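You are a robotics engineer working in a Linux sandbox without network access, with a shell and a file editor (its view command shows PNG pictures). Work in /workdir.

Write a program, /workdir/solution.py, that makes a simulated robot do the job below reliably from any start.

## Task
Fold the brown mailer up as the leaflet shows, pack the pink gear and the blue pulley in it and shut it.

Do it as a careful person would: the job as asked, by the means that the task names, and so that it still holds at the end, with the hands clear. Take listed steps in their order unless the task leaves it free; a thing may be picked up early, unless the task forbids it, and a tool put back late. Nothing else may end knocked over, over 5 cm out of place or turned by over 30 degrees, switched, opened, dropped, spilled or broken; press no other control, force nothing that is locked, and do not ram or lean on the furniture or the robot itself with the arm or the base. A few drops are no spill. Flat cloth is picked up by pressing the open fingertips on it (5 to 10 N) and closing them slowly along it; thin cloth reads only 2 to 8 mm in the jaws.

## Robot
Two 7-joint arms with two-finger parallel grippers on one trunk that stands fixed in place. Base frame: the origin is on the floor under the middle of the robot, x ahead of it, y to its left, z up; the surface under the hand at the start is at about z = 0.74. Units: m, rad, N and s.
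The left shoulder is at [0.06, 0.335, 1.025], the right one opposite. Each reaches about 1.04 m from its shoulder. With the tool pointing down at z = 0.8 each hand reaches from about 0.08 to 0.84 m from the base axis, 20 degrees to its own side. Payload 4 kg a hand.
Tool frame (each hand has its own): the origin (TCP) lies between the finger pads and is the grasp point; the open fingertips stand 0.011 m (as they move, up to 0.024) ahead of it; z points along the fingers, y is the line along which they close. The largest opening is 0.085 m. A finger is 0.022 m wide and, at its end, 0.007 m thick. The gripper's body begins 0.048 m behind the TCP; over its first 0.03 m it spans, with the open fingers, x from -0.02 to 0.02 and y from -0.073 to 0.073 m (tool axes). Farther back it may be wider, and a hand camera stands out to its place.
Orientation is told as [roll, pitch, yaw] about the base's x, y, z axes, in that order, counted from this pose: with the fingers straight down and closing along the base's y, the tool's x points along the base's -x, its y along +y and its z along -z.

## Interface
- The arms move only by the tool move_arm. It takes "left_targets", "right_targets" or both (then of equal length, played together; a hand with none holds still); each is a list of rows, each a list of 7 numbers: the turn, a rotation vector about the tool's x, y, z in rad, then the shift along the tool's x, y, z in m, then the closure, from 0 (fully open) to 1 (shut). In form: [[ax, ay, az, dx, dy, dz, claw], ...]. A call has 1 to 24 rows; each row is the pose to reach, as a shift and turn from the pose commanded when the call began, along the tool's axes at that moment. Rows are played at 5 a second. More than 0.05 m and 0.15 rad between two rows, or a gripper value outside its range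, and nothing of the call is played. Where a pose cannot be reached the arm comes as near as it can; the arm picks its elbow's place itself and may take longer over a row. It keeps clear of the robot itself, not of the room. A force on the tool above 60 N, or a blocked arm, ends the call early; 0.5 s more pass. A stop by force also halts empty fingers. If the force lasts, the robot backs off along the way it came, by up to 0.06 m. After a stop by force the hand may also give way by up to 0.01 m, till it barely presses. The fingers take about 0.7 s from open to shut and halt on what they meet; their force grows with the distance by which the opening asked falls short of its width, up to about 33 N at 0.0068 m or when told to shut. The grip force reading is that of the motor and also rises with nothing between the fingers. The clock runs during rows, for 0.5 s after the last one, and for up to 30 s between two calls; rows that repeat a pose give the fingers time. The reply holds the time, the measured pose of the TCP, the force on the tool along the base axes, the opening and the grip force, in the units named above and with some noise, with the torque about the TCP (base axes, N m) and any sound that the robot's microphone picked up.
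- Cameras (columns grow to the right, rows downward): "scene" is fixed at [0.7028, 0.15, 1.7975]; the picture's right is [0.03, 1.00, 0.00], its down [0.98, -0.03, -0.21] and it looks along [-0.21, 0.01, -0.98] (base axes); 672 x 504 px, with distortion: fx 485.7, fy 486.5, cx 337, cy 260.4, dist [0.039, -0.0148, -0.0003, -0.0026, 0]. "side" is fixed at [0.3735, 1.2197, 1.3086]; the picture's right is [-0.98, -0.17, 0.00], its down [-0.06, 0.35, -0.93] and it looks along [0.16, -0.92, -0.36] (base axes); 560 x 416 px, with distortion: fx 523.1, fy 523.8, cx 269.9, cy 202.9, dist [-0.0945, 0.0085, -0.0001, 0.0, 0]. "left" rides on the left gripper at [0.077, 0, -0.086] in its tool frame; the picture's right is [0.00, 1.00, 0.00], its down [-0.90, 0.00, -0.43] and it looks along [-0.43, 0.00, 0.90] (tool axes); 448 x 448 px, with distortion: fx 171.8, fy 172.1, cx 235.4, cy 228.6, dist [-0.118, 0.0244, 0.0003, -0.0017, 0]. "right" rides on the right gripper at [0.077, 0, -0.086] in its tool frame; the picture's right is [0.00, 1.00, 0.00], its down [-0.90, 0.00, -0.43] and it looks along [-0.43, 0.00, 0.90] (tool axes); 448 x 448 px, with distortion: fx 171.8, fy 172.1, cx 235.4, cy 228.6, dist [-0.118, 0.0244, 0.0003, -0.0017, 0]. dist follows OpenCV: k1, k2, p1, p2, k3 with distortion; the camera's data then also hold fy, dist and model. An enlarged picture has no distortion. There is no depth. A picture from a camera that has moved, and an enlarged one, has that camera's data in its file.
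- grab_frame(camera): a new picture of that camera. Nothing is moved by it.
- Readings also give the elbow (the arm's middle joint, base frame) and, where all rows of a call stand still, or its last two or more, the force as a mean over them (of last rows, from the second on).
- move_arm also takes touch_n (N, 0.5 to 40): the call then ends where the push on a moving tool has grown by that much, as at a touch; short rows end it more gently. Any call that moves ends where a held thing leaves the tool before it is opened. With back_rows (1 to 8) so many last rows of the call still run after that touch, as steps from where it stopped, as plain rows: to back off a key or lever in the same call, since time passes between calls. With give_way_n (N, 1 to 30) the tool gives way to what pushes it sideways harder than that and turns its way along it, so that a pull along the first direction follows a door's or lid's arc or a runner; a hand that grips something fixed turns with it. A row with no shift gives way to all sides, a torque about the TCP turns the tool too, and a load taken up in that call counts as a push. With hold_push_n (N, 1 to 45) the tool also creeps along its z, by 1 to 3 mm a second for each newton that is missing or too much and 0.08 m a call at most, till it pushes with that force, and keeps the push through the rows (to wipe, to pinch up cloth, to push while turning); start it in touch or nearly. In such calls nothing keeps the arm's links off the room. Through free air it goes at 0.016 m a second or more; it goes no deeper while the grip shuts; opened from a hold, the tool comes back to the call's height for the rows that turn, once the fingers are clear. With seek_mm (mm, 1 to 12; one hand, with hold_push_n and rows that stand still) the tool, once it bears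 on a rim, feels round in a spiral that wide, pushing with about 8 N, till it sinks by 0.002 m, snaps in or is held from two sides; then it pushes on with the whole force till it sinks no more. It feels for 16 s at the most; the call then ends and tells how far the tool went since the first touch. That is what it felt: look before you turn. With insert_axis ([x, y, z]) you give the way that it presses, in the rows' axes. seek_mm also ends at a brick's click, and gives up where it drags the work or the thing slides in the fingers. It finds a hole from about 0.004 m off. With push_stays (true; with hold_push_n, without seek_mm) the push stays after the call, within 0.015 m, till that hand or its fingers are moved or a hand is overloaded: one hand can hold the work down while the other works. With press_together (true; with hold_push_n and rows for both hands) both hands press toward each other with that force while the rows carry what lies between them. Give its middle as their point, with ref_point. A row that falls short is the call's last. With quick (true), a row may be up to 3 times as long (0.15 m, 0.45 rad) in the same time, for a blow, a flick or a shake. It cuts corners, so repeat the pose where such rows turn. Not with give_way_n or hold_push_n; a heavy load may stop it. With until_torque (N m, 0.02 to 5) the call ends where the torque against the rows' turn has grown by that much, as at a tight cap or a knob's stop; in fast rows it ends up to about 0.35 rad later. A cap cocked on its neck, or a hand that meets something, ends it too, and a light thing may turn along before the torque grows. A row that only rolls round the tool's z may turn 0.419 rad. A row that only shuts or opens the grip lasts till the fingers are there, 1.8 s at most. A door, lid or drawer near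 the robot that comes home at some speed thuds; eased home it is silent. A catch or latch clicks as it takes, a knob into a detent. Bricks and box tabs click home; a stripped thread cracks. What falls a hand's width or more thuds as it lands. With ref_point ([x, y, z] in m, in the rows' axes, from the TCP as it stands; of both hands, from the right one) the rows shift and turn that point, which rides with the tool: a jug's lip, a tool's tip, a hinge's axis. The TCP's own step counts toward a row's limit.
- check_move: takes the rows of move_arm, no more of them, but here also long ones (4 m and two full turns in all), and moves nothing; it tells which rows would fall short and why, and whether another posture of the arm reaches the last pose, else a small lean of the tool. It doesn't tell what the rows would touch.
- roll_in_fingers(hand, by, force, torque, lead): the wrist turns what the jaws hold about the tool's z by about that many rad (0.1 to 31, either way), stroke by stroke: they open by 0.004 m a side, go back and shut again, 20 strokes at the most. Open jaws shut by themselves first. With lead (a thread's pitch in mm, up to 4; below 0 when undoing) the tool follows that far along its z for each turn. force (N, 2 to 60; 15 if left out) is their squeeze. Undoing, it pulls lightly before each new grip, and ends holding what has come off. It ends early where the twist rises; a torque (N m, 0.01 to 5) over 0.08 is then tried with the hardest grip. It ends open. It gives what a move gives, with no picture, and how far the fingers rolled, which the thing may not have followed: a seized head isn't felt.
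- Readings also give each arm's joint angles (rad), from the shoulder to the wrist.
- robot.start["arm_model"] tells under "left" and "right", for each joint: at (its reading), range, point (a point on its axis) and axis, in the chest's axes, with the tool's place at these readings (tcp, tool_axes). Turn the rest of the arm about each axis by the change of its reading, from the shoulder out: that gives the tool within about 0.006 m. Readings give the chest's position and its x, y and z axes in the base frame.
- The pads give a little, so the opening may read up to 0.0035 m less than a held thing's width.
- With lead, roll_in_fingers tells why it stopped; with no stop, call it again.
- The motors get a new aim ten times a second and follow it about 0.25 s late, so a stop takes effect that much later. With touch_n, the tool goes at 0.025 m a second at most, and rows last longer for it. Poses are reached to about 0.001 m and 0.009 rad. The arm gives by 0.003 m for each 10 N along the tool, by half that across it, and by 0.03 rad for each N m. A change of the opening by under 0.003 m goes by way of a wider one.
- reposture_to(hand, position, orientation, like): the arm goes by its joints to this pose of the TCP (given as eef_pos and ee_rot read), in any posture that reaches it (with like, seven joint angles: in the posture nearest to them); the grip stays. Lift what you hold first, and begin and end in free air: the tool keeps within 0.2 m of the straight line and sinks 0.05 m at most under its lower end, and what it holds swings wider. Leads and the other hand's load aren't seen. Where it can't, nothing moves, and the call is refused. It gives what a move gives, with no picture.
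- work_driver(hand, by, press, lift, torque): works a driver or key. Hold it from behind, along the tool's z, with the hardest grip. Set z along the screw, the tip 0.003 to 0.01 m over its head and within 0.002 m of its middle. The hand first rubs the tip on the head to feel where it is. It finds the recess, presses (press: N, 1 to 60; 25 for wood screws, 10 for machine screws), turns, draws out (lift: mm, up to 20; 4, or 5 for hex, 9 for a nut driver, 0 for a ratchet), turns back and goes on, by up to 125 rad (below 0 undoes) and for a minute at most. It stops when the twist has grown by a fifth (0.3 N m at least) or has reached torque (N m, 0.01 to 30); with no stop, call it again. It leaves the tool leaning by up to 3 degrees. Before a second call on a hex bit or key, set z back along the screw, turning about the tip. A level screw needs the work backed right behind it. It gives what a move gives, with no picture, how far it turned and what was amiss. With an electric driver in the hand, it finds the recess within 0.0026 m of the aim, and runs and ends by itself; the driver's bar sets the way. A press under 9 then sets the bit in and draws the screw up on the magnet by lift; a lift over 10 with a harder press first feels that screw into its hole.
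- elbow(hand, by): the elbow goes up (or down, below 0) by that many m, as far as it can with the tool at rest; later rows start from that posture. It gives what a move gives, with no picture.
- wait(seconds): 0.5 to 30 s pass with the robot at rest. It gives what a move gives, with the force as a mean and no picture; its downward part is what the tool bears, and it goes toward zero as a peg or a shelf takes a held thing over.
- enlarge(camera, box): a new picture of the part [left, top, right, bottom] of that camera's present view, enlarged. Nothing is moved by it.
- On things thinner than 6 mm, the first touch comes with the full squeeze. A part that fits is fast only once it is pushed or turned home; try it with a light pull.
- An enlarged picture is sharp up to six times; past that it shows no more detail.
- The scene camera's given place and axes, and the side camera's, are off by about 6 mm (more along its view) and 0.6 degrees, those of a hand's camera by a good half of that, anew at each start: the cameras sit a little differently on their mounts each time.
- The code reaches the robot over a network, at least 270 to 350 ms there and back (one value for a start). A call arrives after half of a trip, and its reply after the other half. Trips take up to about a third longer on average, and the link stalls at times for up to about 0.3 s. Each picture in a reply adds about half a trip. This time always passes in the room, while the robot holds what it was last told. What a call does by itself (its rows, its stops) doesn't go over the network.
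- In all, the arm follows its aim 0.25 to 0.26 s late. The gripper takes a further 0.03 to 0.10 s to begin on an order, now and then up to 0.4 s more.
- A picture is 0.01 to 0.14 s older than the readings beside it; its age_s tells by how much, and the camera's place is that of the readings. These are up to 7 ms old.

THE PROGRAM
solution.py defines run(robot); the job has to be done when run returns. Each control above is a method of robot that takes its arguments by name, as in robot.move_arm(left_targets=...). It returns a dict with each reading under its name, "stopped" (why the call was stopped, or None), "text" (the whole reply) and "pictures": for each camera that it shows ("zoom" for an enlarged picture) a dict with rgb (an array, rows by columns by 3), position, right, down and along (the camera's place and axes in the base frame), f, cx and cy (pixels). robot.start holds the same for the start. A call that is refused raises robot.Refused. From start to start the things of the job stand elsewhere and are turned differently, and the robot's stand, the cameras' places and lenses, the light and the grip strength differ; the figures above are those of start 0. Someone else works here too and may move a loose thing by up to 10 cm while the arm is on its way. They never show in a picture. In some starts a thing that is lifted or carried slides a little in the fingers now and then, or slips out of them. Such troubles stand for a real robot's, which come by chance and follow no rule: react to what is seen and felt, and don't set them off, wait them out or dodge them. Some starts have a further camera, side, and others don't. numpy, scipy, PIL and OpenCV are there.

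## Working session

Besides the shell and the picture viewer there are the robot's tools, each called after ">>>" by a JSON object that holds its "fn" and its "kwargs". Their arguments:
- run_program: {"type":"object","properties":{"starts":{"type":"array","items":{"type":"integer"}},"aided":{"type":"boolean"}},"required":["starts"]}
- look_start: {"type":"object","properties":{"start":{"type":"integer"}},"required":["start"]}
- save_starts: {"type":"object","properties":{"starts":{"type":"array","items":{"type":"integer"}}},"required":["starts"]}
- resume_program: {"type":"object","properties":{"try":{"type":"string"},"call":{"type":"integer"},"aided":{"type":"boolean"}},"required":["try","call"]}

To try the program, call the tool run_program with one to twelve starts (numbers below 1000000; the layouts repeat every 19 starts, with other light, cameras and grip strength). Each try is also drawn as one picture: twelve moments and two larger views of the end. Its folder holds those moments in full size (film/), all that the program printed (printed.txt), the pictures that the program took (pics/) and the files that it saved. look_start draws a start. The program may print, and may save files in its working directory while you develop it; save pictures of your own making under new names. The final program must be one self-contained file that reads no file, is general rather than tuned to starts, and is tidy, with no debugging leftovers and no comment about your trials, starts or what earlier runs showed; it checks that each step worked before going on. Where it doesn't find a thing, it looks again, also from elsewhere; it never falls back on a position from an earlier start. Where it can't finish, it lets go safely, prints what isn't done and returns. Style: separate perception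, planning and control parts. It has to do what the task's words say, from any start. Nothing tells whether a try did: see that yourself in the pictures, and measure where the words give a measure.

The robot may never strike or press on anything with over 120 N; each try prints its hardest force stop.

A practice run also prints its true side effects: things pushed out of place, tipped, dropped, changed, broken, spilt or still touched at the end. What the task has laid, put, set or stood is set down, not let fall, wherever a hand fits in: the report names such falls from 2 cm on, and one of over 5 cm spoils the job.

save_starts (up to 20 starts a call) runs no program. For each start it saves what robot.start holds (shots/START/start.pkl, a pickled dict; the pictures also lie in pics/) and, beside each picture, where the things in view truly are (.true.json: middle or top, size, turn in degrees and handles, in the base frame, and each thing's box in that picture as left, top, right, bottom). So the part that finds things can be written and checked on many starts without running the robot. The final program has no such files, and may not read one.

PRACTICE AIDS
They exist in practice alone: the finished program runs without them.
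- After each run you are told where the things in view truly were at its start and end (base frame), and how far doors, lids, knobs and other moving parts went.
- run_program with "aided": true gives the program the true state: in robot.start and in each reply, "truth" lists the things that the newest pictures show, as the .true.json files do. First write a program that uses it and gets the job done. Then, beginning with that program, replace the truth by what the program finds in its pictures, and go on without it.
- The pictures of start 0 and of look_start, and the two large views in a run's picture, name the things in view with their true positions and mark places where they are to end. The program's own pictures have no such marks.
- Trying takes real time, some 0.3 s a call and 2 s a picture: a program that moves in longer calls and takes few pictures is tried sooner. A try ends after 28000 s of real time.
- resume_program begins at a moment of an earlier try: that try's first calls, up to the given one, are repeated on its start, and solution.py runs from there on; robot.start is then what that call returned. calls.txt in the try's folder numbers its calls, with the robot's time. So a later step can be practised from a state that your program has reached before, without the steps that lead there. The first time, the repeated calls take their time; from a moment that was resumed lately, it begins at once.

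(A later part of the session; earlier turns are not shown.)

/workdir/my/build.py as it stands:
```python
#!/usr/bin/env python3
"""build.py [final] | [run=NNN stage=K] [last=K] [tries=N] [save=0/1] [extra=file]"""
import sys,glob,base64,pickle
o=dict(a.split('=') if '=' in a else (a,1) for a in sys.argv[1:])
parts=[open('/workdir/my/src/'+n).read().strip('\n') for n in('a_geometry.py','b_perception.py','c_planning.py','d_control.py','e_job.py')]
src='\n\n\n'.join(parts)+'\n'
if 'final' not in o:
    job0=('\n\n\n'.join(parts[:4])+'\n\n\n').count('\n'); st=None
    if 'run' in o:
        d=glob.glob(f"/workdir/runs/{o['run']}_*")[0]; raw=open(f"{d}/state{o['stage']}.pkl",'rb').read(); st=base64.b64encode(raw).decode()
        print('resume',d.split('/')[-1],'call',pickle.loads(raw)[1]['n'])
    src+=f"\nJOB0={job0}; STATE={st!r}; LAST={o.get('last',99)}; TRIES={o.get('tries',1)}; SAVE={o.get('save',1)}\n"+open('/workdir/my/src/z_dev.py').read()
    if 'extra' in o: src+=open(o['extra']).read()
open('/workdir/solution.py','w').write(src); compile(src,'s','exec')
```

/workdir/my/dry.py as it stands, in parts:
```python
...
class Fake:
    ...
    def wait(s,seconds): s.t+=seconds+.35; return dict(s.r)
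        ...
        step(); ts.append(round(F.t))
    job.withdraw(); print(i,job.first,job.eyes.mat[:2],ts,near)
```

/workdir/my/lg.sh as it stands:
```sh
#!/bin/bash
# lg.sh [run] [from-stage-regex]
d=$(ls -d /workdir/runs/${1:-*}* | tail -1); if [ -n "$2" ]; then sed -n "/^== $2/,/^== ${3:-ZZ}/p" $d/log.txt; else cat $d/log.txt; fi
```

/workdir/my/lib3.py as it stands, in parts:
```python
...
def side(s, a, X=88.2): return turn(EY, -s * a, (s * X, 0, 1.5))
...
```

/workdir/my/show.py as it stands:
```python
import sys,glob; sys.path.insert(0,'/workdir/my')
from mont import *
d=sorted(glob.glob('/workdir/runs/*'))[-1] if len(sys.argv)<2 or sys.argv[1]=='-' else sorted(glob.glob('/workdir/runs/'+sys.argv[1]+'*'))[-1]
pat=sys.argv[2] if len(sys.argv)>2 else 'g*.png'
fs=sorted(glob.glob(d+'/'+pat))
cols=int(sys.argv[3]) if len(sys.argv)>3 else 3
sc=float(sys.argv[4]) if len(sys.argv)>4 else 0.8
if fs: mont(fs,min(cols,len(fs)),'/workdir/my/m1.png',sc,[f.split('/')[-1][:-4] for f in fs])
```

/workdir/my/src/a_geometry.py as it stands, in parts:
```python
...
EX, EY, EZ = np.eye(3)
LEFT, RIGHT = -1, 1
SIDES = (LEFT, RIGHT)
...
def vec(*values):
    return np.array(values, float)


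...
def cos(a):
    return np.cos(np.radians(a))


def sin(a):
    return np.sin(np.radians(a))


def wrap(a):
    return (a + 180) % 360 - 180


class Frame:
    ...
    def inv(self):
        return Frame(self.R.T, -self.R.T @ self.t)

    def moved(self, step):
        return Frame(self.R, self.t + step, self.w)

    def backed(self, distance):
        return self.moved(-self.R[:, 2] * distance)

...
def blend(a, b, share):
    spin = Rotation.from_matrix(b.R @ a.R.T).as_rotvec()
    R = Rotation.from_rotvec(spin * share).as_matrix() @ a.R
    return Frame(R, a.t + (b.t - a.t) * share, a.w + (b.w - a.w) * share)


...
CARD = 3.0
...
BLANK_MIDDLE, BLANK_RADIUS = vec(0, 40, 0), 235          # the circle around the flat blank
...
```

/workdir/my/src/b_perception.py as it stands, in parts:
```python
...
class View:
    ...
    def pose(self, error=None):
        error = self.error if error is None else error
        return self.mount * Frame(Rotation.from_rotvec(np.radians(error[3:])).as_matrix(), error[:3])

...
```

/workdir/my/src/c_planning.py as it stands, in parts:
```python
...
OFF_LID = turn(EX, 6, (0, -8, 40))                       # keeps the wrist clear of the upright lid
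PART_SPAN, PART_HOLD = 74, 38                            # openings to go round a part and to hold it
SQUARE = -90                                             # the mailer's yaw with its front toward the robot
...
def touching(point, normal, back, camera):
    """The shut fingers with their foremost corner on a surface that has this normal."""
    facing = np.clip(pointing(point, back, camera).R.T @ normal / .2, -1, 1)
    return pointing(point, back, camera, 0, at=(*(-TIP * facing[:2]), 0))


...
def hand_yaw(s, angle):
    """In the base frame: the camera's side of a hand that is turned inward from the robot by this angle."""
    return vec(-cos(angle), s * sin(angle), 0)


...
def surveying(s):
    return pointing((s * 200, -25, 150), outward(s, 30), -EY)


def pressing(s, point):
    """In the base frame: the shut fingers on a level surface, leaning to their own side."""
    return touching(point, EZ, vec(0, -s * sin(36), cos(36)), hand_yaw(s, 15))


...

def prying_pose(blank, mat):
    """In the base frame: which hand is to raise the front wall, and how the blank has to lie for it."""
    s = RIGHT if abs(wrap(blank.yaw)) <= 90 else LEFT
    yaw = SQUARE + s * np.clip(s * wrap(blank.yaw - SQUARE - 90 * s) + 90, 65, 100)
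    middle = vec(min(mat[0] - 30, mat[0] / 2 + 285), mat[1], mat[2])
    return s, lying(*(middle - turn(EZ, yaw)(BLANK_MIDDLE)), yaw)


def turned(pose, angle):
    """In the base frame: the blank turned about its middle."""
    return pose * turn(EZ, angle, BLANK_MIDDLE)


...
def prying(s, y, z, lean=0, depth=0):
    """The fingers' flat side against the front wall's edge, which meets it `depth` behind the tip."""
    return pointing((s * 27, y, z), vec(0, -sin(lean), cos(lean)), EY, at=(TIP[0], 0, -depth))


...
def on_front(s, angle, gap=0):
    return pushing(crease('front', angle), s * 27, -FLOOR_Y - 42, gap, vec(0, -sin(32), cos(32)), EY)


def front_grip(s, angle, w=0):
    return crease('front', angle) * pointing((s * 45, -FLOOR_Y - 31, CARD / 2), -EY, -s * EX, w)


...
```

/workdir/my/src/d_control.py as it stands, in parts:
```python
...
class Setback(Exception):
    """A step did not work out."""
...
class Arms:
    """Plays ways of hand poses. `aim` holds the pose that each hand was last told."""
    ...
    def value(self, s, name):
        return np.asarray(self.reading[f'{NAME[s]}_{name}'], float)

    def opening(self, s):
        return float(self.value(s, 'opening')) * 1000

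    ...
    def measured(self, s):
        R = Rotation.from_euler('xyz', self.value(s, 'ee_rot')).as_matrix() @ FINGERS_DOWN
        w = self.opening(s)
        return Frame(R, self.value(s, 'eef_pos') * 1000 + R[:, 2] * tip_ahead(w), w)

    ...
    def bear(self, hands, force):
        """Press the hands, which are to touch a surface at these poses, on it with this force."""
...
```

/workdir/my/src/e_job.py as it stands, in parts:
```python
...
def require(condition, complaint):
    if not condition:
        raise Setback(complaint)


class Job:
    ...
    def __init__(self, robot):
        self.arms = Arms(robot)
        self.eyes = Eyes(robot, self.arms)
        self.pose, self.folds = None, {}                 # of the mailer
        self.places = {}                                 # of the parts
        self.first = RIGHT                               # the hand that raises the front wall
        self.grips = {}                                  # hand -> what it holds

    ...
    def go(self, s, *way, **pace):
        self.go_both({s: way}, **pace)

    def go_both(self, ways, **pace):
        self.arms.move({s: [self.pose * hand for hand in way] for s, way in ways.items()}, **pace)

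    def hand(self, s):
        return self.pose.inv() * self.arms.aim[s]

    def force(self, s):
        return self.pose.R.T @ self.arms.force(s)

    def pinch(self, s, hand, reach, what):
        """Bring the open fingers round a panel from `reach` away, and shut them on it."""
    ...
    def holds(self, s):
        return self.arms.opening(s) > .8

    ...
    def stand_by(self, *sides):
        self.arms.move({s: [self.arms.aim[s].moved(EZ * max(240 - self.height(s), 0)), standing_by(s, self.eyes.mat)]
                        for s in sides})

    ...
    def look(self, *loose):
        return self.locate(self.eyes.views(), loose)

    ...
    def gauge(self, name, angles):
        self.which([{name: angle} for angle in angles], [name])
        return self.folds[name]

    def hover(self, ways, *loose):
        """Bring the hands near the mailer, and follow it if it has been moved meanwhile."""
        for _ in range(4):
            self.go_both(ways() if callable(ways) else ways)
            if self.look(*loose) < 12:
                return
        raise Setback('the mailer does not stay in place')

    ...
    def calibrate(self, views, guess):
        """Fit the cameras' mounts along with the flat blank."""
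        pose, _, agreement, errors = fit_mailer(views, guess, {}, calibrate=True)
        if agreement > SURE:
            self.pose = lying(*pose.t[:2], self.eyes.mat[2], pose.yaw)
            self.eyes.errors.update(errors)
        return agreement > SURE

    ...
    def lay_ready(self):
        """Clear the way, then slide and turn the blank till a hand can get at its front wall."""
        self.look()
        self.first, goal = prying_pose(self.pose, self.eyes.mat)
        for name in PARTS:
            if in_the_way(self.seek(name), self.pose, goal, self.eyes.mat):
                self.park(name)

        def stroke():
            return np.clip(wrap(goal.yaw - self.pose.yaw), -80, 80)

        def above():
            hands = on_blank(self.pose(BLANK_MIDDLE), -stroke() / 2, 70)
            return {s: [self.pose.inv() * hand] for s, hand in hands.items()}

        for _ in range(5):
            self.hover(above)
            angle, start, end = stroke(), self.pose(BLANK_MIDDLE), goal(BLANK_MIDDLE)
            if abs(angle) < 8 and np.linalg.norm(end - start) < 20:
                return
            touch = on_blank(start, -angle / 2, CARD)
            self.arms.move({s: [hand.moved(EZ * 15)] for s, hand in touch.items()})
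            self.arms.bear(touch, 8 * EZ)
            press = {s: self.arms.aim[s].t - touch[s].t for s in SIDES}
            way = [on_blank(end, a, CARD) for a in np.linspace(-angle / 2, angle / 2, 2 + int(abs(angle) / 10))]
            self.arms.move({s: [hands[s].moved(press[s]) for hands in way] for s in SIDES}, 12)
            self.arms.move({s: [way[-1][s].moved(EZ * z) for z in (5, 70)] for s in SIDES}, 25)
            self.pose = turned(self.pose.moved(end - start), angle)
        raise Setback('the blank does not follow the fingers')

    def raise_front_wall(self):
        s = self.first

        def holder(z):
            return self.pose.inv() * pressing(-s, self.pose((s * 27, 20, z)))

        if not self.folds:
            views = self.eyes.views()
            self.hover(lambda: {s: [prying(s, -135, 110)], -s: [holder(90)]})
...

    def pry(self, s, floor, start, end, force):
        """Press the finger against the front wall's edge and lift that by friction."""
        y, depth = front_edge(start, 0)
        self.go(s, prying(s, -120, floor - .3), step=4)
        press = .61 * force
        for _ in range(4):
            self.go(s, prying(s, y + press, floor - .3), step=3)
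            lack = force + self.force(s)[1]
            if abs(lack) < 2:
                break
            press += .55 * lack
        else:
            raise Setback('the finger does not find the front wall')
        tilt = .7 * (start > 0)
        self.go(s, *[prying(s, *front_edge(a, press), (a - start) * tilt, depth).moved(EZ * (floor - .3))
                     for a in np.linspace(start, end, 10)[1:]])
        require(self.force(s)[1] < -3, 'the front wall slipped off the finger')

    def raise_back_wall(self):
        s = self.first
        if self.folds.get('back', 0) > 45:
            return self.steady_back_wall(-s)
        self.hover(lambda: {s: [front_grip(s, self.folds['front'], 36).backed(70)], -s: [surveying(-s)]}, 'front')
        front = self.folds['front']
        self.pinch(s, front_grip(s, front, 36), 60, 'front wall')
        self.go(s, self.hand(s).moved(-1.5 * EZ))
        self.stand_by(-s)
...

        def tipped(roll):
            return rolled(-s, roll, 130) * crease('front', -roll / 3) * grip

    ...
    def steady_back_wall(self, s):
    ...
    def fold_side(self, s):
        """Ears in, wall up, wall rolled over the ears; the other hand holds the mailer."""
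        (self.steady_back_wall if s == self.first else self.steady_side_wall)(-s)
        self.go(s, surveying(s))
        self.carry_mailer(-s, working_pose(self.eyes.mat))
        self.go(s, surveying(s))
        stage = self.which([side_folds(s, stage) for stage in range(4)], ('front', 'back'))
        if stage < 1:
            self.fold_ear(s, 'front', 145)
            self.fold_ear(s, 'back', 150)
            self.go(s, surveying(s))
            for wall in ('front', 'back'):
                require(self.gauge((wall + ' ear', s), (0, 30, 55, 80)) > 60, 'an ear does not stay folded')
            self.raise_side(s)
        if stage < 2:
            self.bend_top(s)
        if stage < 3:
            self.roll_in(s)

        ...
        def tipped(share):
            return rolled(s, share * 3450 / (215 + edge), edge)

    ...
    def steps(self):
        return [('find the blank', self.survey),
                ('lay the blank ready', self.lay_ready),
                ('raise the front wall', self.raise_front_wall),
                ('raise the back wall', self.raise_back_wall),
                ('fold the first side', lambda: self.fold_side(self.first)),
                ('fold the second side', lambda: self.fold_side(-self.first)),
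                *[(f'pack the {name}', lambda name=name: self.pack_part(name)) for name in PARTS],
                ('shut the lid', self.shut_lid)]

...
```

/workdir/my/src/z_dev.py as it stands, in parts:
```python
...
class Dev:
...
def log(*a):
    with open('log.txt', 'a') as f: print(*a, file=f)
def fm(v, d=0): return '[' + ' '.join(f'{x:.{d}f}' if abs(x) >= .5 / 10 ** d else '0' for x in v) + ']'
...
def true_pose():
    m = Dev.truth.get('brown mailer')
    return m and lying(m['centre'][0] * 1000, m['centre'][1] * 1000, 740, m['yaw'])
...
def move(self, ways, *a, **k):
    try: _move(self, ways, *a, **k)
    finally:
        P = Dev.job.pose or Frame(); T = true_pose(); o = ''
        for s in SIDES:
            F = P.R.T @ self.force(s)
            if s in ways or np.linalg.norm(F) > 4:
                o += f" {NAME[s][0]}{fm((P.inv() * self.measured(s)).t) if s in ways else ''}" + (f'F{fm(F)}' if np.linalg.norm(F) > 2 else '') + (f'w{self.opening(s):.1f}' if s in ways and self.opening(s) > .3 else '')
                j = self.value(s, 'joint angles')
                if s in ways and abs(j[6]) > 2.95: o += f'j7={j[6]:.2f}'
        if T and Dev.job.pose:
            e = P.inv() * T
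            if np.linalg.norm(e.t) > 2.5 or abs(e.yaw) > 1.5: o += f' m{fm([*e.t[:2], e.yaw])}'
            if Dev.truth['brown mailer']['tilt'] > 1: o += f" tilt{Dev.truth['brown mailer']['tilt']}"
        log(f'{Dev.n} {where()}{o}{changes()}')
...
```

```bash
cd /workdir && my/lg.sh | tail -n +14 | cut -c1-220
```

```text
34 lay_ready:249 l[-59 -11 5]F[1 -1 6]w0.4 r[60 80 6]F[1 0 7] m[1 -3 0]
rows -1 [6.2 -10.3 0]0.0 [12.3 -20.6 0]0.0 [18.5 -30.9 0]0.0 [24.7 -41.2 0]0.0 [30.1 -38.5 0]0.0 [35.6 -35.8 0]0.0 [41.4 -34.0 0]0.0
rows 1 [6.2 -10.3 0]0.0 [12.3 -20.6 0]0.0 [18.5 -30.9 0]0.0 [24.7 -41.2 0]0.0 [19.2 -43.8 0]0.0 [13.7 -46.5 0]0.0 [7.9 -48.4 0]0.0
    35 39.8 [-2.4 -2.0 3.5] F[-3 -1 7] j[-0.26 1.00 -0.78 2.04 0.09 0.13 2.66] [3.2 1.5 3.0] F[3 2 7] j[-0.47 1.08 -0.85 1.87 0.27 0.36 2.66] [427 -27 740] -96.00000000000001
    36 41.9 [-0.9 -1.1 3.4] F[-2 2 7] j[-0.28 1.03 -0.78 1.92 0.12 0.24 2.66] [3.1 -0.2 2.9] F[3 -1 7] j[-0.50 1.05 -0.85 2.00 0.28 0.27 2.64] [431 -17 740] -108.0
    37 43.9 [0.1 -0.2 3.6] F[-3 2 6] j[-0.25 1.06 -0.78 1.79 0.12 0.33 2.65] [3.6 -2.0 3.6] F[4 -3 8] j[-0.47 1.01 -0.83 2.11 0.29 0.17 2.61] [439 -7 740] -122.0
37 lay_ready:252 l[-26 97 6]F[-2 -3 6]w0.4 r[107 28 6]F[3 4 8] m[13 31 -28]
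    38 46.3 [1.0 -0.7 0] F[1 0 0] j[-0.28 0.92 -0.85 1.77 0.09 0.47 2.59] [1.0 0.3 -0.6] F[0 -1 0] j[-0.55 0.87 -0.97 2.08 0.19 0.35 2.58] [439 -7 740] -123.00000000000001
38 lay_ready:253 l[-24 100 78]w0.4 r[104 27 78] m[13 31 -29]
!! SETBACK enough
    39 48.0 [0.8 0.7 -0.3] F[-1 0 0] j[-0.41 0.84 -0.93 1.76 0.07 0.60 2.61] [439 -7 740] -123.00000000000001
39 withdraw:532>let_go:75 l[-61 97 126]w0.4 m[13 31 -29]
    40 49.6 [1.0 0.7 0.6] F[1 0 0] j[-0.52 0.76 -0.99 1.72 0.02 0.75 2.66] [439 -7 740] -123.00000000000001
40 withdraw:532>let_go:75 l[-96 95 176]w0.4 m[13 31 -29]
    41 51.3 [0.6 0.3 0.7] F[0 0 0] j[-0.63 0.70 -1.06 1.66 -0.01 0.91 2.68] [439 -7 740] -123.00000000000001
41 withdraw:532>let_go:75 l[-131 92 224]w0.4 m[13 31 -29]
== FAILED lay the blank ready
```

```bash
cd /workdir && cat > my/x1.py <<'E'
_play = Arms.play
class Enough(Exception): pass
def play(self, rows):
    if Dev.n == 34:
        J = lambda tag: log('   ', tag, Dev.n, Dev.t, *[f"{fm(self.measured(s).t - self.aim[s].t, 1)} F{fm(self.force(s))} j{fm(self.value(s, 'joint angles'), 2)}" for s in rows])
        a0 = dict(self.aim); J('start'); log(len(rows[LEFT]))
        for n in (len(rows[LEFT]), len(rows[LEFT]), 12):
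            try: _play(self, {s: v[:n] for s, v in rows.items()})
            except Setback as e: log(self.reading['text'][:900])
            J(f'contact {n}'); log(true_pose().t, true_pose().yaw)
            _play(self, {s: [blend(self.aim[s], a0[s], k / 6).moved(EZ * 20) for k in range(7)] + [a0[s].moved(EZ * z) for z in (10, 5, 0)] for s in rows}); J('back')
        raise Setback('enough')
    return _play(self, rows)
Arms.play = play
E
python3 my/build.py run=047 stage=1 last=2 extra=my/x1.py save=0
```

```text
resume 047_start2 call 5
```

>>> {"fn": "resume_program", "kwargs": {"try": "047_start2", "call": 5, "aided": true}}

```text
start 2: the program ran to its end; ended at 57 s after 38 calls; force stops 0; side effects: none; picture: runs/051_start2/film.png
truly, at the start (base frame, m): brown mailer middle [0.406, 0.007, 0.741], turned -94.0 degrees; pink gear middle [0.58, 0.185, 0.748], turned -122.0 degrees; brown mailer inside top [0.41, 0.006, 0.743], turned -94.0 degrees; blue pulley middle [0.69, -0.21, 0.748], turned 51.0 degrees; brown mailer right inner wall middle [0.393, -0.179, 0.741], turned to -0.0 degrees (shut 90.0, open 0.0); brown mailer right wall top middle [0.395, -0.146, 0.741], turned to -0.0 degrees (shut 90.0, open 0.0); brown mailer right back ear middle [0.479, -0.106, 0.741], turned to 0.0 degrees (shut 90.0, open 0.0); brown mailer right outer wall middle [0.398, -0.112, 0.741], turned to -0.0 degrees (shut 90.0, open 0.0); brown mailer right lid wing middle [0.561, -0.104, 0.741], turned to 0.0 degrees (shut 90.0, open 0.0); refill coil middle [0.53, -0.455, 0.761], turned -90.0 degrees; brown mailer left inner wall middle [0.419, 0.192, 0.741], turned to -0.0 degrees (shut 90.0, open 0.0); brown mailer left wall top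 middle [0.417, 0.159, 0.741], turned to -0.0 degrees (shut 90.0, open 0.0); brown mailer left back ear middle [0.494, 0.108, 0.741], turned to 0.0 degrees (shut 90.0, open 0.0); humidity meter middle [0.38, -0.44, 0.748], turned -90.0 degrees; heat sink middle [0.48, 0.335, 0.746], turned -93.0 degrees; brown mailer left outer wall middle [0.414, 0.125, 0.741], turned to -0.0 degrees (shut 90.0, open 0.0)
truly, at the end (base frame, m): brown mailer middle [0.405, 0.006, 0.742], turned -94.0 degrees; pink gear middle [0.653, 0.219, 0.748], turned -121.0 degrees; brown mailer inside top [0.409, 0.005, 0.743], turned -94.0 degrees; blue pulley middle [0.69, -0.21, 0.748], turned 51.0 degrees; heat sink middle [0.42, 0.335, 0.746], turned -85.0 degrees; cooling fan middle [0.345, 0.365, 0.75], turned -100.0 degrees; heat sink middle [0.48, 0.335, 0.746], turned -93.0 degrees; humidity meter middle [0.38, -0.44, 0.748], turned -90.0 degrees; heat sink middle [0.42, 0.395, 0.746], turned -98.0 degrees; heat sink middle [0.48, 0.395, 0.746], turned -76.0 degrees; brown mailer left inner wall middle [0.419, 0.191, 0.742], turned to -0.0 degrees (shut 90.0, open 0.0); refill coil middle [0.53, -0.455, 0.761], turned -90.0 degrees; desiccant pod middle [0.37, -0.53, 0.768], turned -90.0 degrees; wireless module middle [0.545, 0.395, 0.746], turned -83.0 degrees; brown mailer left wall top middle [0.417, 0.158, 0.742], turned to -0.0 degrees (shut 90.0, open 0.0); brown mailer right inner wall middle [0.392, -0.18, 0.742], turned to -0.0 degrees (shut 90.0, open 0.0)
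truly, parts that move: brown mailer right inner wall turns from 90 (shut) to 0 (open) degrees: -0 at the start, -0 to -0 on the way, -0 at the end; brown mailer right wall top turns from 90 (shut) to 0 (open) degrees: -0 at the start, -0 to -0 on the way, -0 at the end; brown mailer right back ear turns from 90 (shut) to 0 (open) degrees: 0 at the start, 0 to 0 on the way, 0 at the end; brown mailer right outer wall turns from 90 (shut) to 0 (open) degrees: -0 at the start, -0 to -0 on the way, 0 at the end; brown mailer right lid wing turns from 90 (shut) to 0 (open) degrees: 0 at the start, 0 to 0 on the way, 0 at the end; brown mailer left inner wall turns from 90 (shut) to 0 (open) degrees: -0 at the start, -0 to -0 on the way, -0 at the end; brown mailer left wall top turns from 90 (shut) to 0 (open) degrees: -0 at the start, -0 to -0 on the way, -0 at the end; brown mailer left back ear turns from 90 (shut) to 0 (open) degrees: 0 at the start, 0 to 0 on the way, 0 at the end
Setback while trying to lay the blank ready: enough.
FAILED lay the blank ready
```

```bash
cd /workdir && my/lg.sh | tail -n +15 | cut -c1-220
```

```text
    start 34 38.2 [0.6 -0.7 3.3] F[0 -2 6] j[-0.36 0.98 -0.79 2.17 0.11 0.07 2.70] [0.7 0.4 2.6] F[-1 -1 6] j[-0.35 1.06 -0.83 1.90 0.27 0.29 2.56]
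1
    contact 1 35 39.3 [0.8 0.1 4.0] F[0 1 8] j[-0.35 0.98 -0.79 2.17 0.11 0.07 2.70] [1.7 1.0 3.4] F[0 1 8] j[-0.35 1.06 -0.83 1.90 0.27 0.29 2.56]
[406.   7. 740.] -94.0
    back 36 42.1 [0.7 -0.2 3.1] F[-1 1 8] j[-0.36 0.98 -0.79 2.17 0.13 0.07 2.68] [0.1 0 2.6] F[-2 -1 7] j[-0.35 1.06 -0.83 1.90 0.28 0.29 2.55]
    contact 1 37 43.1 [1.0 0.6 3.9] F[0 1 8] j[-0.36 0.98 -0.79 2.17 0.13 0.07 2.68] [1.0 0.5 3.3] F[0 0 8] j[-0.35 1.06 -0.83 1.90 0.28 0.28 2.55]
[406.   7. 740.] -94.0
    back 38 46.0 [0.5 0.1 3.1] F[-1 2 6] j[-0.36 0.98 -0.79 2.17 0.14 0.07 2.67] [0.4 -1.2 2.6] F[-2 -2 7] j[-0.35 1.06 -0.83 1.90 0.27 0.29 2.56]
    contact 12 39 47.0 [0.8 0.9 3.9] F[0 3 8] j[-0.36 0.98 -0.79 2.17 0.14 0.07 2.67] [1.3 -0.7 3.4] F[0 -1 8] j[-0.35 1.06 -0.83 1.90 0.27 0.28 2.56]
[406.   7. 740.] -94.0
    back 40 49.9 [0.1 0 3.1] F[-2 0 7] j[-0.36 0.98 -0.79 2.17 0.15 0.07 2.66] [-0.4 0.1 2.6] F[-1 -2 7] j[-0.35 1.06 -0.83 1.90 0.28 0.29 2.56]
40 lay_ready:249 l[-60 -11 5]F[0 -2 7]w0.4 r[61 78 6]F[2 -1 7] m[2 -4 0]
!! SETBACK enough
41 withdraw:532>let_go:75 l[-95 -13 51]w0.4 rF[1 -2 7] m[1 -5 0]
42 withdraw:532>let_go:75 r[96 81 52] m[2 -4 0]
43 let_go:76>stand_by:82 l[-303 -31 250]w61.0 r[355 15 249]w60.7 m[2 -4 0]
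== FAILED lay the blank ready
```

```bash
cd /workdir && python3 - <<'E'
p=open('my/src/c_planning.py').read()
a=p.index('def pressing('); b=p.index('def prying_pose(')
p=p[:a]+'''def pressing(s, point, lean):
    """In the base frame: the shut fingers on a level surface, leaning to their own side."""
    return touching(point, EZ, vec(0, -s * sin(lean), cos(lean)), hand_yaw(s, 15))


def next_stroke(blank, goal):
    """In the base frame: the spots of the blank that the hands press, and the poses they drag it through.

    The blank is first slid into place. Then it is turned by two spots that lie far apart.
    """
    angle, slide = wrap(goal.yaw - blank.yaw), goal(BLANK_MIDDLE) - blank(BLANK_MIDDLE)
    if np.linalg.norm(slide) > 30:
        spots = {s: BLANK_MIDDLE - blank.R.T @ EY * s * 80 + CARD * EZ for s in SIDES}
        return spots, [blank.moved(slide * 1.1)]
    strokes = []
    for a, b in FAR_SPOTS:
        for left, right in ((vec(*a, CARD), vec(*b, CARD)), (vec(*b, CARD), vec(*a, CARD))):
            x, y, _ = blank.R @ (left - right)
            slant = np.degrees(np.arctan2(-x, y))
            if abs(slant) < 46:
                stroke = np.clip(slant + angle * 1.08, -46, 46) - slant
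                strokes.append((abs(stroke) - abs(slant) / 100, stroke, {LEFT: left, RIGHT: right}))
    _, stroke, spots = max(strokes, key=lambda entry: entry[0])
    return spots, [turned(blank.moved(slide * k), stroke * k) for k in np.linspace(0, 1, 2 + int(abs(stroke) / 8))[1:]]


'''+p[b:]
p=p.replace('''PART_SPAN, PART_HOLD''','''FAR_SPOTS = (((-182, 0), (182, 0)), ((0, -82), (0, 238)), ((-106, -78), (102, 172)), ((106, -78), (-102, 172)))
PART_SPAN, PART_HOLD''',1)
open('my/src/c_planning.py','w').write(p)
p=open('my/src/e_job.py').read()
a=p.index('        def stroke():'); b=p.index("        raise Setback('the blank does not follow")
p=p[:a]+'''        def fingers(pose, spots, z=0):
            return {s: pressing(s, pose(spot) + z * EZ, 20) for s, spot in spots.items()}

        for _ in range(9):
            slide = goal(BLANK_MIDDLE) - self.pose(BLANK_MIDDLE)
            if abs(wrap(goal.yaw - self.pose.yaw)) < 10 and np.linalg.norm(slide) < 30:
                return
            spots, way = next_stroke(self.pose, goal)
            self.arms.move({s: [hand] for s, hand in fingers(self.pose, spots, 70).items()})
            if self.look() > 12:
                continue
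            touch = fingers(self.pose, spots)
            self.arms.move({s: [hand.moved(EZ * 15)] for s, hand in touch.items()})
            self.arms.bear(touch, 8 * EZ)
            sunk = {s: self.arms.aim[s].t - touch[s].t for s in SIDES}
            self.arms.move({s: [fingers(pose, spots)[s].moved(sunk[s]) for pose in way] for s in SIDES}, 14)
            self.arms.move({s: [fingers(way[-1], spots, z)[s] for z in (5, 70)] for s in SIDES}, 25)
            self.pose = way[-1]
            self.look()
'''+p[b:]
p=p.replace("pressing(-s, self.pose((s * 27, 20, z)))","pressing(-s, self.pose((s * 27, 20, z)), 36)")
open('my/src/e_job.py','w').write(p)
p=open('my/src/z_dev.py').read()
p=p.replace("""o += f'j7={j[6]:.2f}'""","""o += f'j7={j[6]:.2f}'
                if s in ways and (j[5] < .12 or abs(j[4]) > 1.5): o += f'j56={j[4]:.1f},{j[5]:.2f}'""").replace("self.opening(s) > .3","self.opening(s) > .6")
open('my/src/z_dev.py','w').write(p)
E
python3 my/dry.py 2 0 10 5 2>&1 | tail -20; python3 my/build.py run=047 stage=1 last=4
```

```text
2 -1 [500. -32.] [51, 92, 151, 241, 345, 378, 408, 506] {'raise_front_wall:1139': 7, 'raise_front_wall:1143': 7}
0 1 [548.  12.] [2, 43, 103, 192, 296, 331, 360, 458] {'raise_front_wall:1139': 7, 'raise_front_wall:1143': 7}
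10 -1 [748.  20.] [42, 83, 143, 233, 337, 370, 401, 499] {'pry:1166': 8, 'pry:1174': 8}
5 1 [448. -36.] [45, 85, 146, 237, 341, 373, 401, 499] {'pry:1166': 8, 'pry:1174': 8}
resume 047_start2 call 5
```

>>> {"fn": "resume_program", "kwargs": {"try": "047_start2", "call": 5, "aided": true}}

```text
start 2: the program ran to its end; ended at 117 s after 85 calls; force stops 1, the hardest at 60 N; side effects: none; picture: runs/052_start2/film.png
truly, at the start (base frame, m): brown mailer middle [0.406, 0.007, 0.741], turned -94.0 degrees; pink gear middle [0.58, 0.185, 0.748], turned -122.0 degrees; brown mailer inside top [0.41, 0.006, 0.743], turned -94.0 degrees; blue pulley middle [0.69, -0.21, 0.748], turned 51.0 degrees; brown mailer right inner wall middle [0.393, -0.179, 0.741], turned to -0.0 degrees (shut 90.0, open 0.0); brown mailer right wall top middle [0.395, -0.146, 0.741], turned to -0.0 degrees (shut 90.0, open 0.0); brown mailer right back ear middle [0.479, -0.106, 0.741], turned to 0.0 degrees (shut 90.0, open 0.0); brown mailer right outer wall middle [0.398, -0.112, 0.741], turned to -0.0 degrees (shut 90.0, open 0.0); brown mailer right lid wing middle [0.561, -0.104, 0.741], turned to 0.0 degrees (shut 90.0, open 0.0); refill coil middle [0.53, -0.455, 0.761], turned -90.0 degrees; brown mailer left inner wall middle [0.419, 0.192, 0.741], turned to -0.0 degrees (shut 90.0, open 0.0); brown mailer left wall top middle [0.417, 0.159, 0.741], turned to -0.0 degrees (shut 90.0, open 0.0); brown mailer left back ear middle [0.494, 0.108, 0.741], turned to 0.0 degrees (shut 90.0, open 0.0); humidity meter middle [0.38, -0.44, 0.748], turned -90.0 degrees; heat sink middle [0.48, 0.335, 0.746], turned -93.0 degrees; brown mailer left outer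 wall middle [0.414, 0.125, 0.741], turned to -0.0 degrees (shut 90.0, open 0.0)
truly, at the end (base frame, m): brown mailer middle [0.454, -0.002, 0.742], turned -150.0 degrees; pink gear middle [0.652, 0.219, 0.748], turned -121.0 degrees; brown mailer inside top [0.456, -0.006, 0.743], turned -150.0 degrees; blue pulley middle [0.69, -0.21, 0.748], turned 51.0 degrees; heat sink middle [0.42, 0.335, 0.746], turned -85.0 degrees; cooling fan middle [0.345, 0.365, 0.75], turned -100.0 degrees; heat sink middle [0.48, 0.335, 0.746], turned -93.0 degrees; heat sink middle [0.42, 0.395, 0.746], turned -98.0 degrees; humidity meter middle [0.38, -0.44, 0.748], turned -90.0 degrees; heat sink middle [0.48, 0.395, 0.746], turned -76.0 degrees; refill coil middle [0.53, -0.455, 0.761], turned -90.0 degrees; wireless module middle [0.545, 0.395, 0.746], turned -83.0 degrees; desiccant pod middle [0.37, -0.53, 0.768], turned -90.0 degrees; brown mailer right lid wing middle [0.45, -0.193, 0.742], turned to 0.0 degrees (shut 90.0, open 0.0); brown mailer left front ear middle [0.515, 0.105, 0.769], turned to -10.0 degrees (shut 90.0, open 0.0); brown mailer front wall middle [0.425, 0.048, 0.771], turned to 77.9 degrees (shut 90.0, open 0.0)
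truly, parts that move: brown mailer right inner wall turns from 90 (shut) to 0 (open) degrees: -0 at the start, -0.1 to 0.2 on the way, 0.1 at the end; brown mailer right wall top turns from 90 (shut) to 0 (open) degrees: -0 at the start, -0.2 to -0 on the way, -0.1 at the end; brown mailer right back ear turns from 90 (shut) to 0 (open) degrees: 0 at the start, 0 to 0.3 on the way, 0.3 at the end; brown mailer right outer wall turns from 90 (shut) to 0 (open) degrees: -0 at the start, -0 to 0.4 on the way, 0.2 at the end; brown mailer right lid wing turns from 90 (shut) to 0 (open) degrees: 0 at the start, 0 to 0.3 on the way, 0 at the end; brown mailer left inner wall turns from 90 (shut) to 0 (open) degrees: -0 at the start, -0 to 0.2 on the way, 0.1 at the end; brown mailer left wall top turns from 90 (shut) to 0 (open) degrees: -0 at the start, -0.2 to 0.1 on the way, 0.1 at the end; brown mailer left back ear turns from 90 (shut) to 0 (open) degrees: 0 at the start, 0 to 0.6 on the way, 0.6 at the end
Setback while trying to raise the front wall: stopped in row 2 (right hand): the force on the tool passed its limit at 60 N (the readings are from after the stop); the commanded pose is now the measured one.
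FAILED raise the front wall
```

```bash
cd /workdir && my/lg.sh | tail -n +10 | cut -c1-220
```

```text
28 lay_ready:243 l[-71 33 76] r[73 41 76] m[0 -3 0]
31 FIT lay_ready:244>locate:89 ag0.98 err[0.9 -3.2 -0.1]  0.2s
32 lay_ready:247 l[-71 33 21] r[73 42 21] m[1 -3 0]
33 lay_ready:248 l[-72 32 5]F[-2 -1 8] r[73 42 5]F[2 -2 8] m[1 -3 0]
34 lay_ready:250 l[-30 61 5]F[-2 -1 4] r[113 71 5]F[-1 -2 13] m[28 19 1]
35 lay_ready:251 l[-28 63 76] r[115 73 77] m[29 19 1]
38 FIT lay_ready:253>locate:89 ag0.88 err[1.3 -3.5 0.1]  0.1s
39 lay_ready:243 l[-173 -2 76] r[175 -3 76] m[1 -3 0]
42 FIT lay_ready:244>locate:89 ag0.96 err[1.0 -3.2 0.1]  0.2s
43 lay_ready:247 l[-174 -2 21] r[174 -2 20] m[1 -3 0]
44 lay_ready:248 l[-175 -2 4]F[-2 -1 5] r[175 -3 4]F[1 -1 6] m[1 -3 0]
45 lay_ready:248 l[-175 -2 4]F[0 -1 8] r[175 -3 4]F[1 0 8] m[1 -3 0]
46 lay_ready:250 l[-143 136 4]F[-3 -2 7] r[112 -110 4]F[3 3 9]j56=0.4,-0.06 m[-22 10 -31]
47 lay_ready:251 l[-141 138 76] r[110 -111 76] m[-23 10 -31]
50 FIT lay_ready:253>locate:89 ag0.21 err[3.8 -8.1 11.4]  0.2s
50 FIT lay_ready:253>locate:92 ag0.95 err[1.6 -2.3 -0.3]  0.1s
51 lay_ready:243 l[-98 -75 77] r[97 166 75] m[2 -2 0]
54 FIT lay_ready:244>locate:89 ag0.98 err[1.8 -3.0 -0.3]  0.1s
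55 lay_ready:247 l[-98 -75 21] r[96 165 20] m[2 -3 0]
56 lay_ready:248 l[-98 -76 4]F[2 0 7] r[97 165 4]F[0 0 5] m[2 -3 0]
57 lay_ready:250 l[-133 6 4]F[1 -4 6] r[165 93 4]F[-2 3 5] m[-8 1 -25]
58 lay_ready:251 l[-133 8 76] r[165 92 76] m[-8 1 -25]
61 FIT lay_ready:253>locate:89 ag1.00 err[2.8 -1.5 0.2]  0.1s
== 2 raise the front wall call 61 t=67 first=-1 pose [452 6 740 -149] mat[504 -36 740]
65 raise_fro:264>hover:117 l[-27 -146 109] r[-27 11 95] m[3 -1 0]
68 FIT hover:118>locate:89 ag0.99 err[2.6 -0.5 0.1]  0.2s
71 FIT raise_fro:265>calibrate:150 ag0.99 err[1.2 -0.6 0.3]  0.5s
72 raise_fro:270 l[-27 -133 7] r[-27 11 20]
73 raise_fro:271 r[-25 11 5]F[2 4 23]
74 raise_fro:271 r[-25 11 5]F[1 2 28]
75 raise_fro:272>feel_mat:294 l[-27 -132 0]F[0 -2 7] rF[2 3 29]
76 raise_fro:272>feel_mat:296 l[-27 -132 0]F[-1 -3 8] rF[2 3 28]
78 raise_fro:274>pry:305 l[-27 -131 0] rF[2 2 29]
79 raise_fro:274>pry:308 l[-27 -124 0]F[-1 -12 4] rF[2 2 29]
80 raise_fro:274>pry:308 l[-27 -124 0]F[-1 -14 4] rF[2 4 28]
81 raise_fro:274>pry:316 l[-27 -117 29]F[0 -16 4] rF[2 4 29] fw=28
82 raise_fro:275 l[-27 -131 6] rF[2 4 28] fw=8
83 raise_fro:278>pry:305 l[-27 -131 0] rF[1 3 28]
84 raise_fro:278>pry:308 l[-27 -123 0]F[1 -9 4] rF[2 4 29]
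85 raise_fro:278>pry:316 l[-27 -100 28]F[1 -5 0]j56=-0.1,-0.05 rF[2 3 28] fw=46
86 raise_fro:281 l[-27 -21 27]F[0 -14 4]j56=-0.1,-0.18 rF[2 4 28] fw=144 lfe=-18 rfe=-18
  note: stopped in row 2 (right hand): the force on the tool passed its limit at 60 N (the readings are from after the stop); the commanded pose is now the measured one
87 raise_fro:285 l[-28 -15 26]F[1 -1 6]j56=-0.1,-0.17 rF[0 1 4] m[1 9 -1]
!! SETBACK stopped in row 2 (right hand): the force on the tool passed its limit at 60 N (the readings are from after the stop); the commanded pose is now the measured one
88 withdraw:531>let_go:75 l[-28 -47 75]j56=-0.1,-0.04 m[1 9 -1] fw=78 lfe=-10 rfe=-10
89 withdraw:531>let_go:75 r[-6 44 53] m[1 9 -1]
90 let_go:76>stand_by:82 l[-113 -288 250]w59.4 r[226 279 261]w60.4 m[1 9 -1]
== FAILED raise the front wall
```

```bash
cd /workdir && ls runs/052_start2/film; sed -n 84,89p runs/052_start2/calls.txt; grep -l "passed its limit" runs/*/log.txt; for f in $(grep -l "passed its limit" runs/0[0-3]*/log.txt); do echo $f; grep -B3 -A1 "passed its limit" $f | cut -c1-200; done; cat my/mont.py
```

```text
00_0s.png
01_6s.png
02_18s.png
03_27s.png
04_39s.png
05_48s.png
06_65s.png
07_69s.png
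08_76s.png
09_87s.png
10_107s.png
11_117s.png
84 98.6 s move_arm
85 101.3 s move_arm
86 106.6 s move_arm
87 108.2 s move_arm
88 109.8 s move_arm
89 111.5 s move_arm
runs/014_start1/log.txt
runs/025_start2/log.txt
runs/040_start2/log.txt
runs/047_start2/log.txt
runs/048_start2/log.txt
runs/052_start2/log.txt
runs/014_start1/log.txt
  stopped: in row 2 (left hand): the force on the tool passed its limit at 60 N (the readings are from after the stop)
edge n8 r[ 28.4 -122.6 -0 ] F[ 0.2 -1.5 2.8] m[1 1 1.] 1 0 | 
runs/025_start2/log.txt
  stopped: in row 5 (left hand): the force on the tool passed its limit at 66 N (the readings are from after the stop)
  hold [18. 24.  3.] [18. 25.  5.] [-2. -0.  4.] [-0.   1.  -0.8  1.9  0.7  0.3  2.2]
import cv2, numpy as np, sys
def mont(files, cols, out, scale=1.0, labels=None):
    ims=[cv2.imread(f) if isinstance(f,str) else f for f in files]
    ims=[cv2.resize(i,None,fx=scale,fy=scale,interpolation=cv2.INTER_CUBIC if scale>1 else cv2.INTER_AREA) for i in ims]
    h=max(i.shape[0] for i in ims); w=max(i.shape[1] for i in ims)
    rows=(len(ims)+cols-1)//cols
    M=np.zeros((rows*h,cols*w,3),np.uint8)
    for k,i in enumerate(ims):
        i=i.copy()
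        if labels: cv2.putText(i,str(labels[k]),(4,16),cv2.FONT_HERSHEY_SIMPLEX,0.5,(0,255,255),1,cv2.LINE_AA)
        M[(k//cols)*h:(k//cols)*h+i.shape[0],(k%cols)*w:(k%cols)*w+i.shape[1]]=i
    cv2.imwrite(out,M)
```

```bash
cd /workdir && python3 my/show.py 052 'film/1[01]*.png' 2 1.2; python3 - <<'E'
import re
for r in('014','025'):
    import glob
    s=open(glob.glob(f'runs/{r}*/solution.py')[0]).read(); print(r, s[s.rindex('def run'):][:300]); 
E
```

```text
014 def run(robot):
    b = Bot(robot); b.locate()
    b.both([b.P('left', (-60, 0, 150), 0), b.P('left', (30, -5, 60), 90, (0, 20)), b.P('left', (30, -5, 18), 90, (0, 20))], [b.P('right', (120, -150, 150), 270)])
    b.hold('left', 45); b.take(robot.grab_frame(camera='scene')); b.locate()
    pry(b, 'r
025 def run(robot):
    b = Bot(robot); b.locate(); b.lift('left'); back(b)
```

View /workdir/my/m1.png

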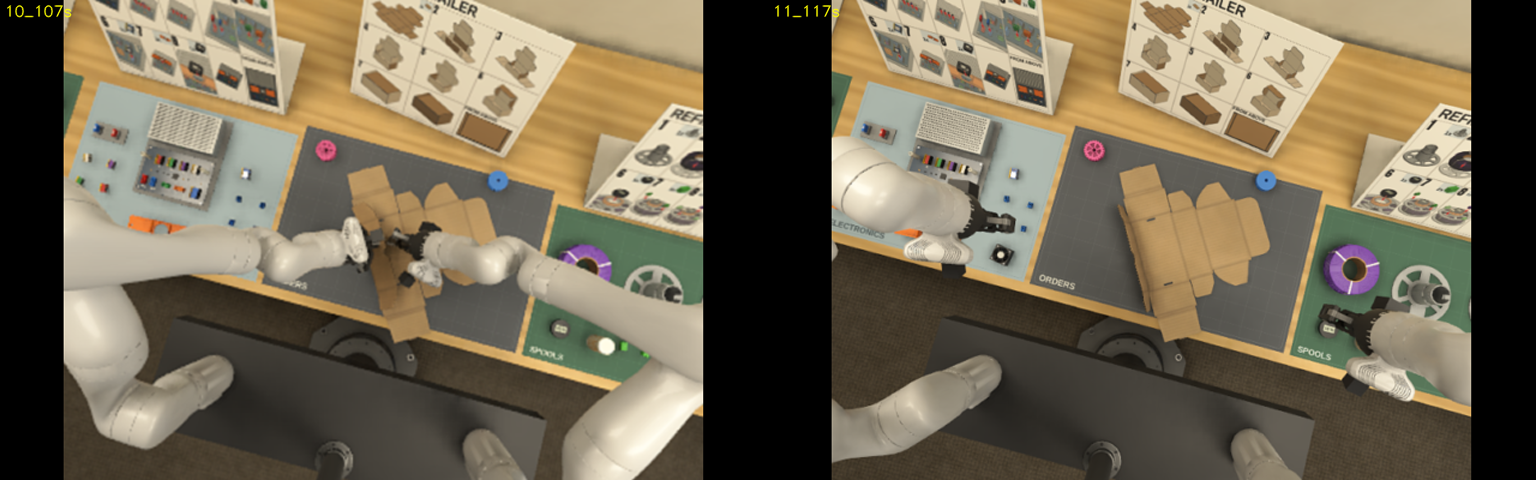

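```bash
cd /workdir && python3 - <<'E'
p=open('my/src/c_planning.py').read()
p=p.replace('''def pressing(s, point, lean):
    """In the base frame: the shut fingers on a level surface, leaning to their own side."""
    return touching(point, EZ, vec(0, -s * sin(lean), cos(lean)), hand_yaw(s, 15))
''','''def pressing(s, point, lean, twist=15):
    """In the base frame: the shut fingers on a level surface, leaning to their own side."""
    return touching(point, EZ, vec(0, -s * sin(lean), cos(lean)), hand_yaw(s, twist))
''')
p=p.replace("slide * 1.1","slide * 1.2").replace("angle * 1.08","angle * 1.25")
open('my/src/c_planning.py','w').write(p)
p=open('my/src/e_job.py').read()
a=p.index('    def raise_front_wall'); b=p.index("    def pry(")
p=p[:a]+'''    def lift_front_wall(self):
        """One hand holds the floor down while the other pries the front wall up and pushes it over."""
        s = self.prier

        def holder(z):
            return self.pose.inv() * pressing(-s, self.pose((s * 27, 16, z)), 25, 262)

        def above():
            return {s: [prying(s, -135, 110)], -s: [holder(90)]}

        if self.folds:
            self.go_both(above())
            self.gauge('front', (0, 10, 20, 35, 50, 70, 88))
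        else:
            views = self.eyes.views()
            if not self.hover(above):
                self.calibrate(views + self.eyes.views(), self.pose)
        angle = self.folds.setdefault('front', 0)
        if angle > 45:
            return
        self.go_both({s: [prying(s, -122, 40), prying(s, -122, 8)], -s: [holder(15)]})
        self.arms.bear({-s: self.pose * holder(CARD)}, self.pose.R @ (0, 4, 28))
        floor = self.feel_mat(s)
        if angle < 5:
            self.pry(s, floor, 0, 30, 14)
            self.go(s, prying(s, -120, 28), prying(s, -120, 6), step=10)
            angle = 8
        self.pry(s, floor, angle, max(42, angle + 10), 10)
        self.go(s, prying(s, -75, 36, 20), *[on_front(s, a) for a in range(70, 121, 10)], step=6)
        self.arms.wait(1)
        self.go(s, *[on_front(s, a) for a in (100, 80)], on_front(s, 62, 10), step=12)
        self.go_both({s: [on_front(s, 62, 10).backed(90)], -s: [holder(8), holder(90)]}, step=20)
        require(self.gauge('front', (0, 20, 35, 50, 65, 80)) > 45, 'the front wall does not stay up')

    def feel_mat(self, s):
        """The height at which the prying finger grazes the mat."""
        for z in (-2, -4.5, -7):
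            self.go(s, prying(s, -120, z), step=3)
            if self.force(s)[2] > 3:
                return self.pose.inv()(self.arms.measured(s).t)[2]
        raise Setback('the finger does not reach the mat')

'''+p[b:]
a=p.index('    def raise_back_wall'); b=p.index("        def tipped(roll)")
p=p[:a]+'''    def stand_front_wall(self):
        """Bend the front wall so far over that it springs back to upright, and keep hold of it."""
        s = -self.prier
        self.stand_by(-s)
        self.hover(lambda: {s: [front_grip(s, self.folds['front'], 36).backed(75)]}, 'front')
        angle = self.folds['front']
        self.pinch(s, front_grip(s, angle, 36), 60, 'front wall')
        if angle < 83:
            self.go(s, *[front_grip(s, a).moved(-EZ) for a in np.linspace(angle, 152, 10)], spin=5)
            self.arms.wait(3)
        self.go(s, *[front_grip(s, a).moved(-EZ) for a in np.linspace(self.grip_angle(s), 88, 6)], spin=6)
        self.folds['front'] = 88
        require(self.holds(s), 'the front wall slipped out of the fingers')

    def grip_angle(self, s):
        _, y, z = self.hand(s).R[:, 2]
        return np.degrees(np.arctan2(-z, y))

    def raise_back_wall(self):
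        """Tip the mailer by its front wall, so that the other hand can take the back wall and turn it up."""
        s = -self.prier
        if self.folds.get('back', 0) > 45:
            return self.steady_back_wall(-s)
        if s not in self.grips:
            self.stand_front_wall()
        grip, angle = self.hand(s), wrap(SQUARE - self.pose.yaw)
        self.arms.move({s: [turned(self.pose, a) * grip for a in np.linspace(0, angle, 12)[1:]]}, 15, 5)
        self.pose = turned(self.pose, angle)
        self.go(-s, surveying(-s))
        self.look()
        grip = self.hand(s)

'''+p[b:]
p=p.replace('''        for _ in range(4):
            self.go_both(ways() if callable(ways) else ways)
            if self.look(*loose) < 12:
                return
''','''        for moves in range(4):
            self.go_both(ways() if callable(ways) else ways)
            if self.look(*loose) < 12:
                return moves
''')
p=p.replace("self.first = RIGHT                               # the hand that raises the front wall","self.prier = RIGHT                               # the hand that pries the front wall up")
p=p.replace("self.first, goal","self.prier, goal").replace("if s == self.first else","if s != self.prier else")
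p=p.replace("""('raise the front wall', self.raise_front_wall),""","""('lift the front wall', self.lift_front_wall),""")
p=p.replace("self.fold_side(self.first)","self.fold_side(-self.prier)").replace("self.fold_side(-self.first)","self.fold_side(self.prier)")
p=p.replace("            self.pose = way[-1]\n","            self.pose = way[len(way) * 3 // 4]\n")
p=p.replace("('raise the back wall', self.raise_back_wall)","('stand the front and back walls up', self.raise_back_wall)")
open('my/src/e_job.py','w').write(p)
E
sed -i 's/job\.first/job.prier/g' my/src/z_dev.py my/dry.py; python3 my/dry.py 2 0 10 5 2>&1 | tail -20; python3 my/build.py run=052 stage=2 last=6
```

```text
2 -1 [500. -32.] [52, 91, 164, 254, 358, 390, 420, 518] {'pry:1162': 8, 'pry:1170': 6}
0 1 [548.  12.] [2, 41, 114, 203, 307, 342, 371, 469] {'pry:1170': 7}
10 -1 [748.  20.] [43, 82, 153, 243, 346, 380, 411, 509] {'pry:1170': 8}
5 1 [448. -36.] [45, 85, 155, 246, 350, 383, 411, 509] {'pry:1170': 7}
resume 052_start2 call 61
```

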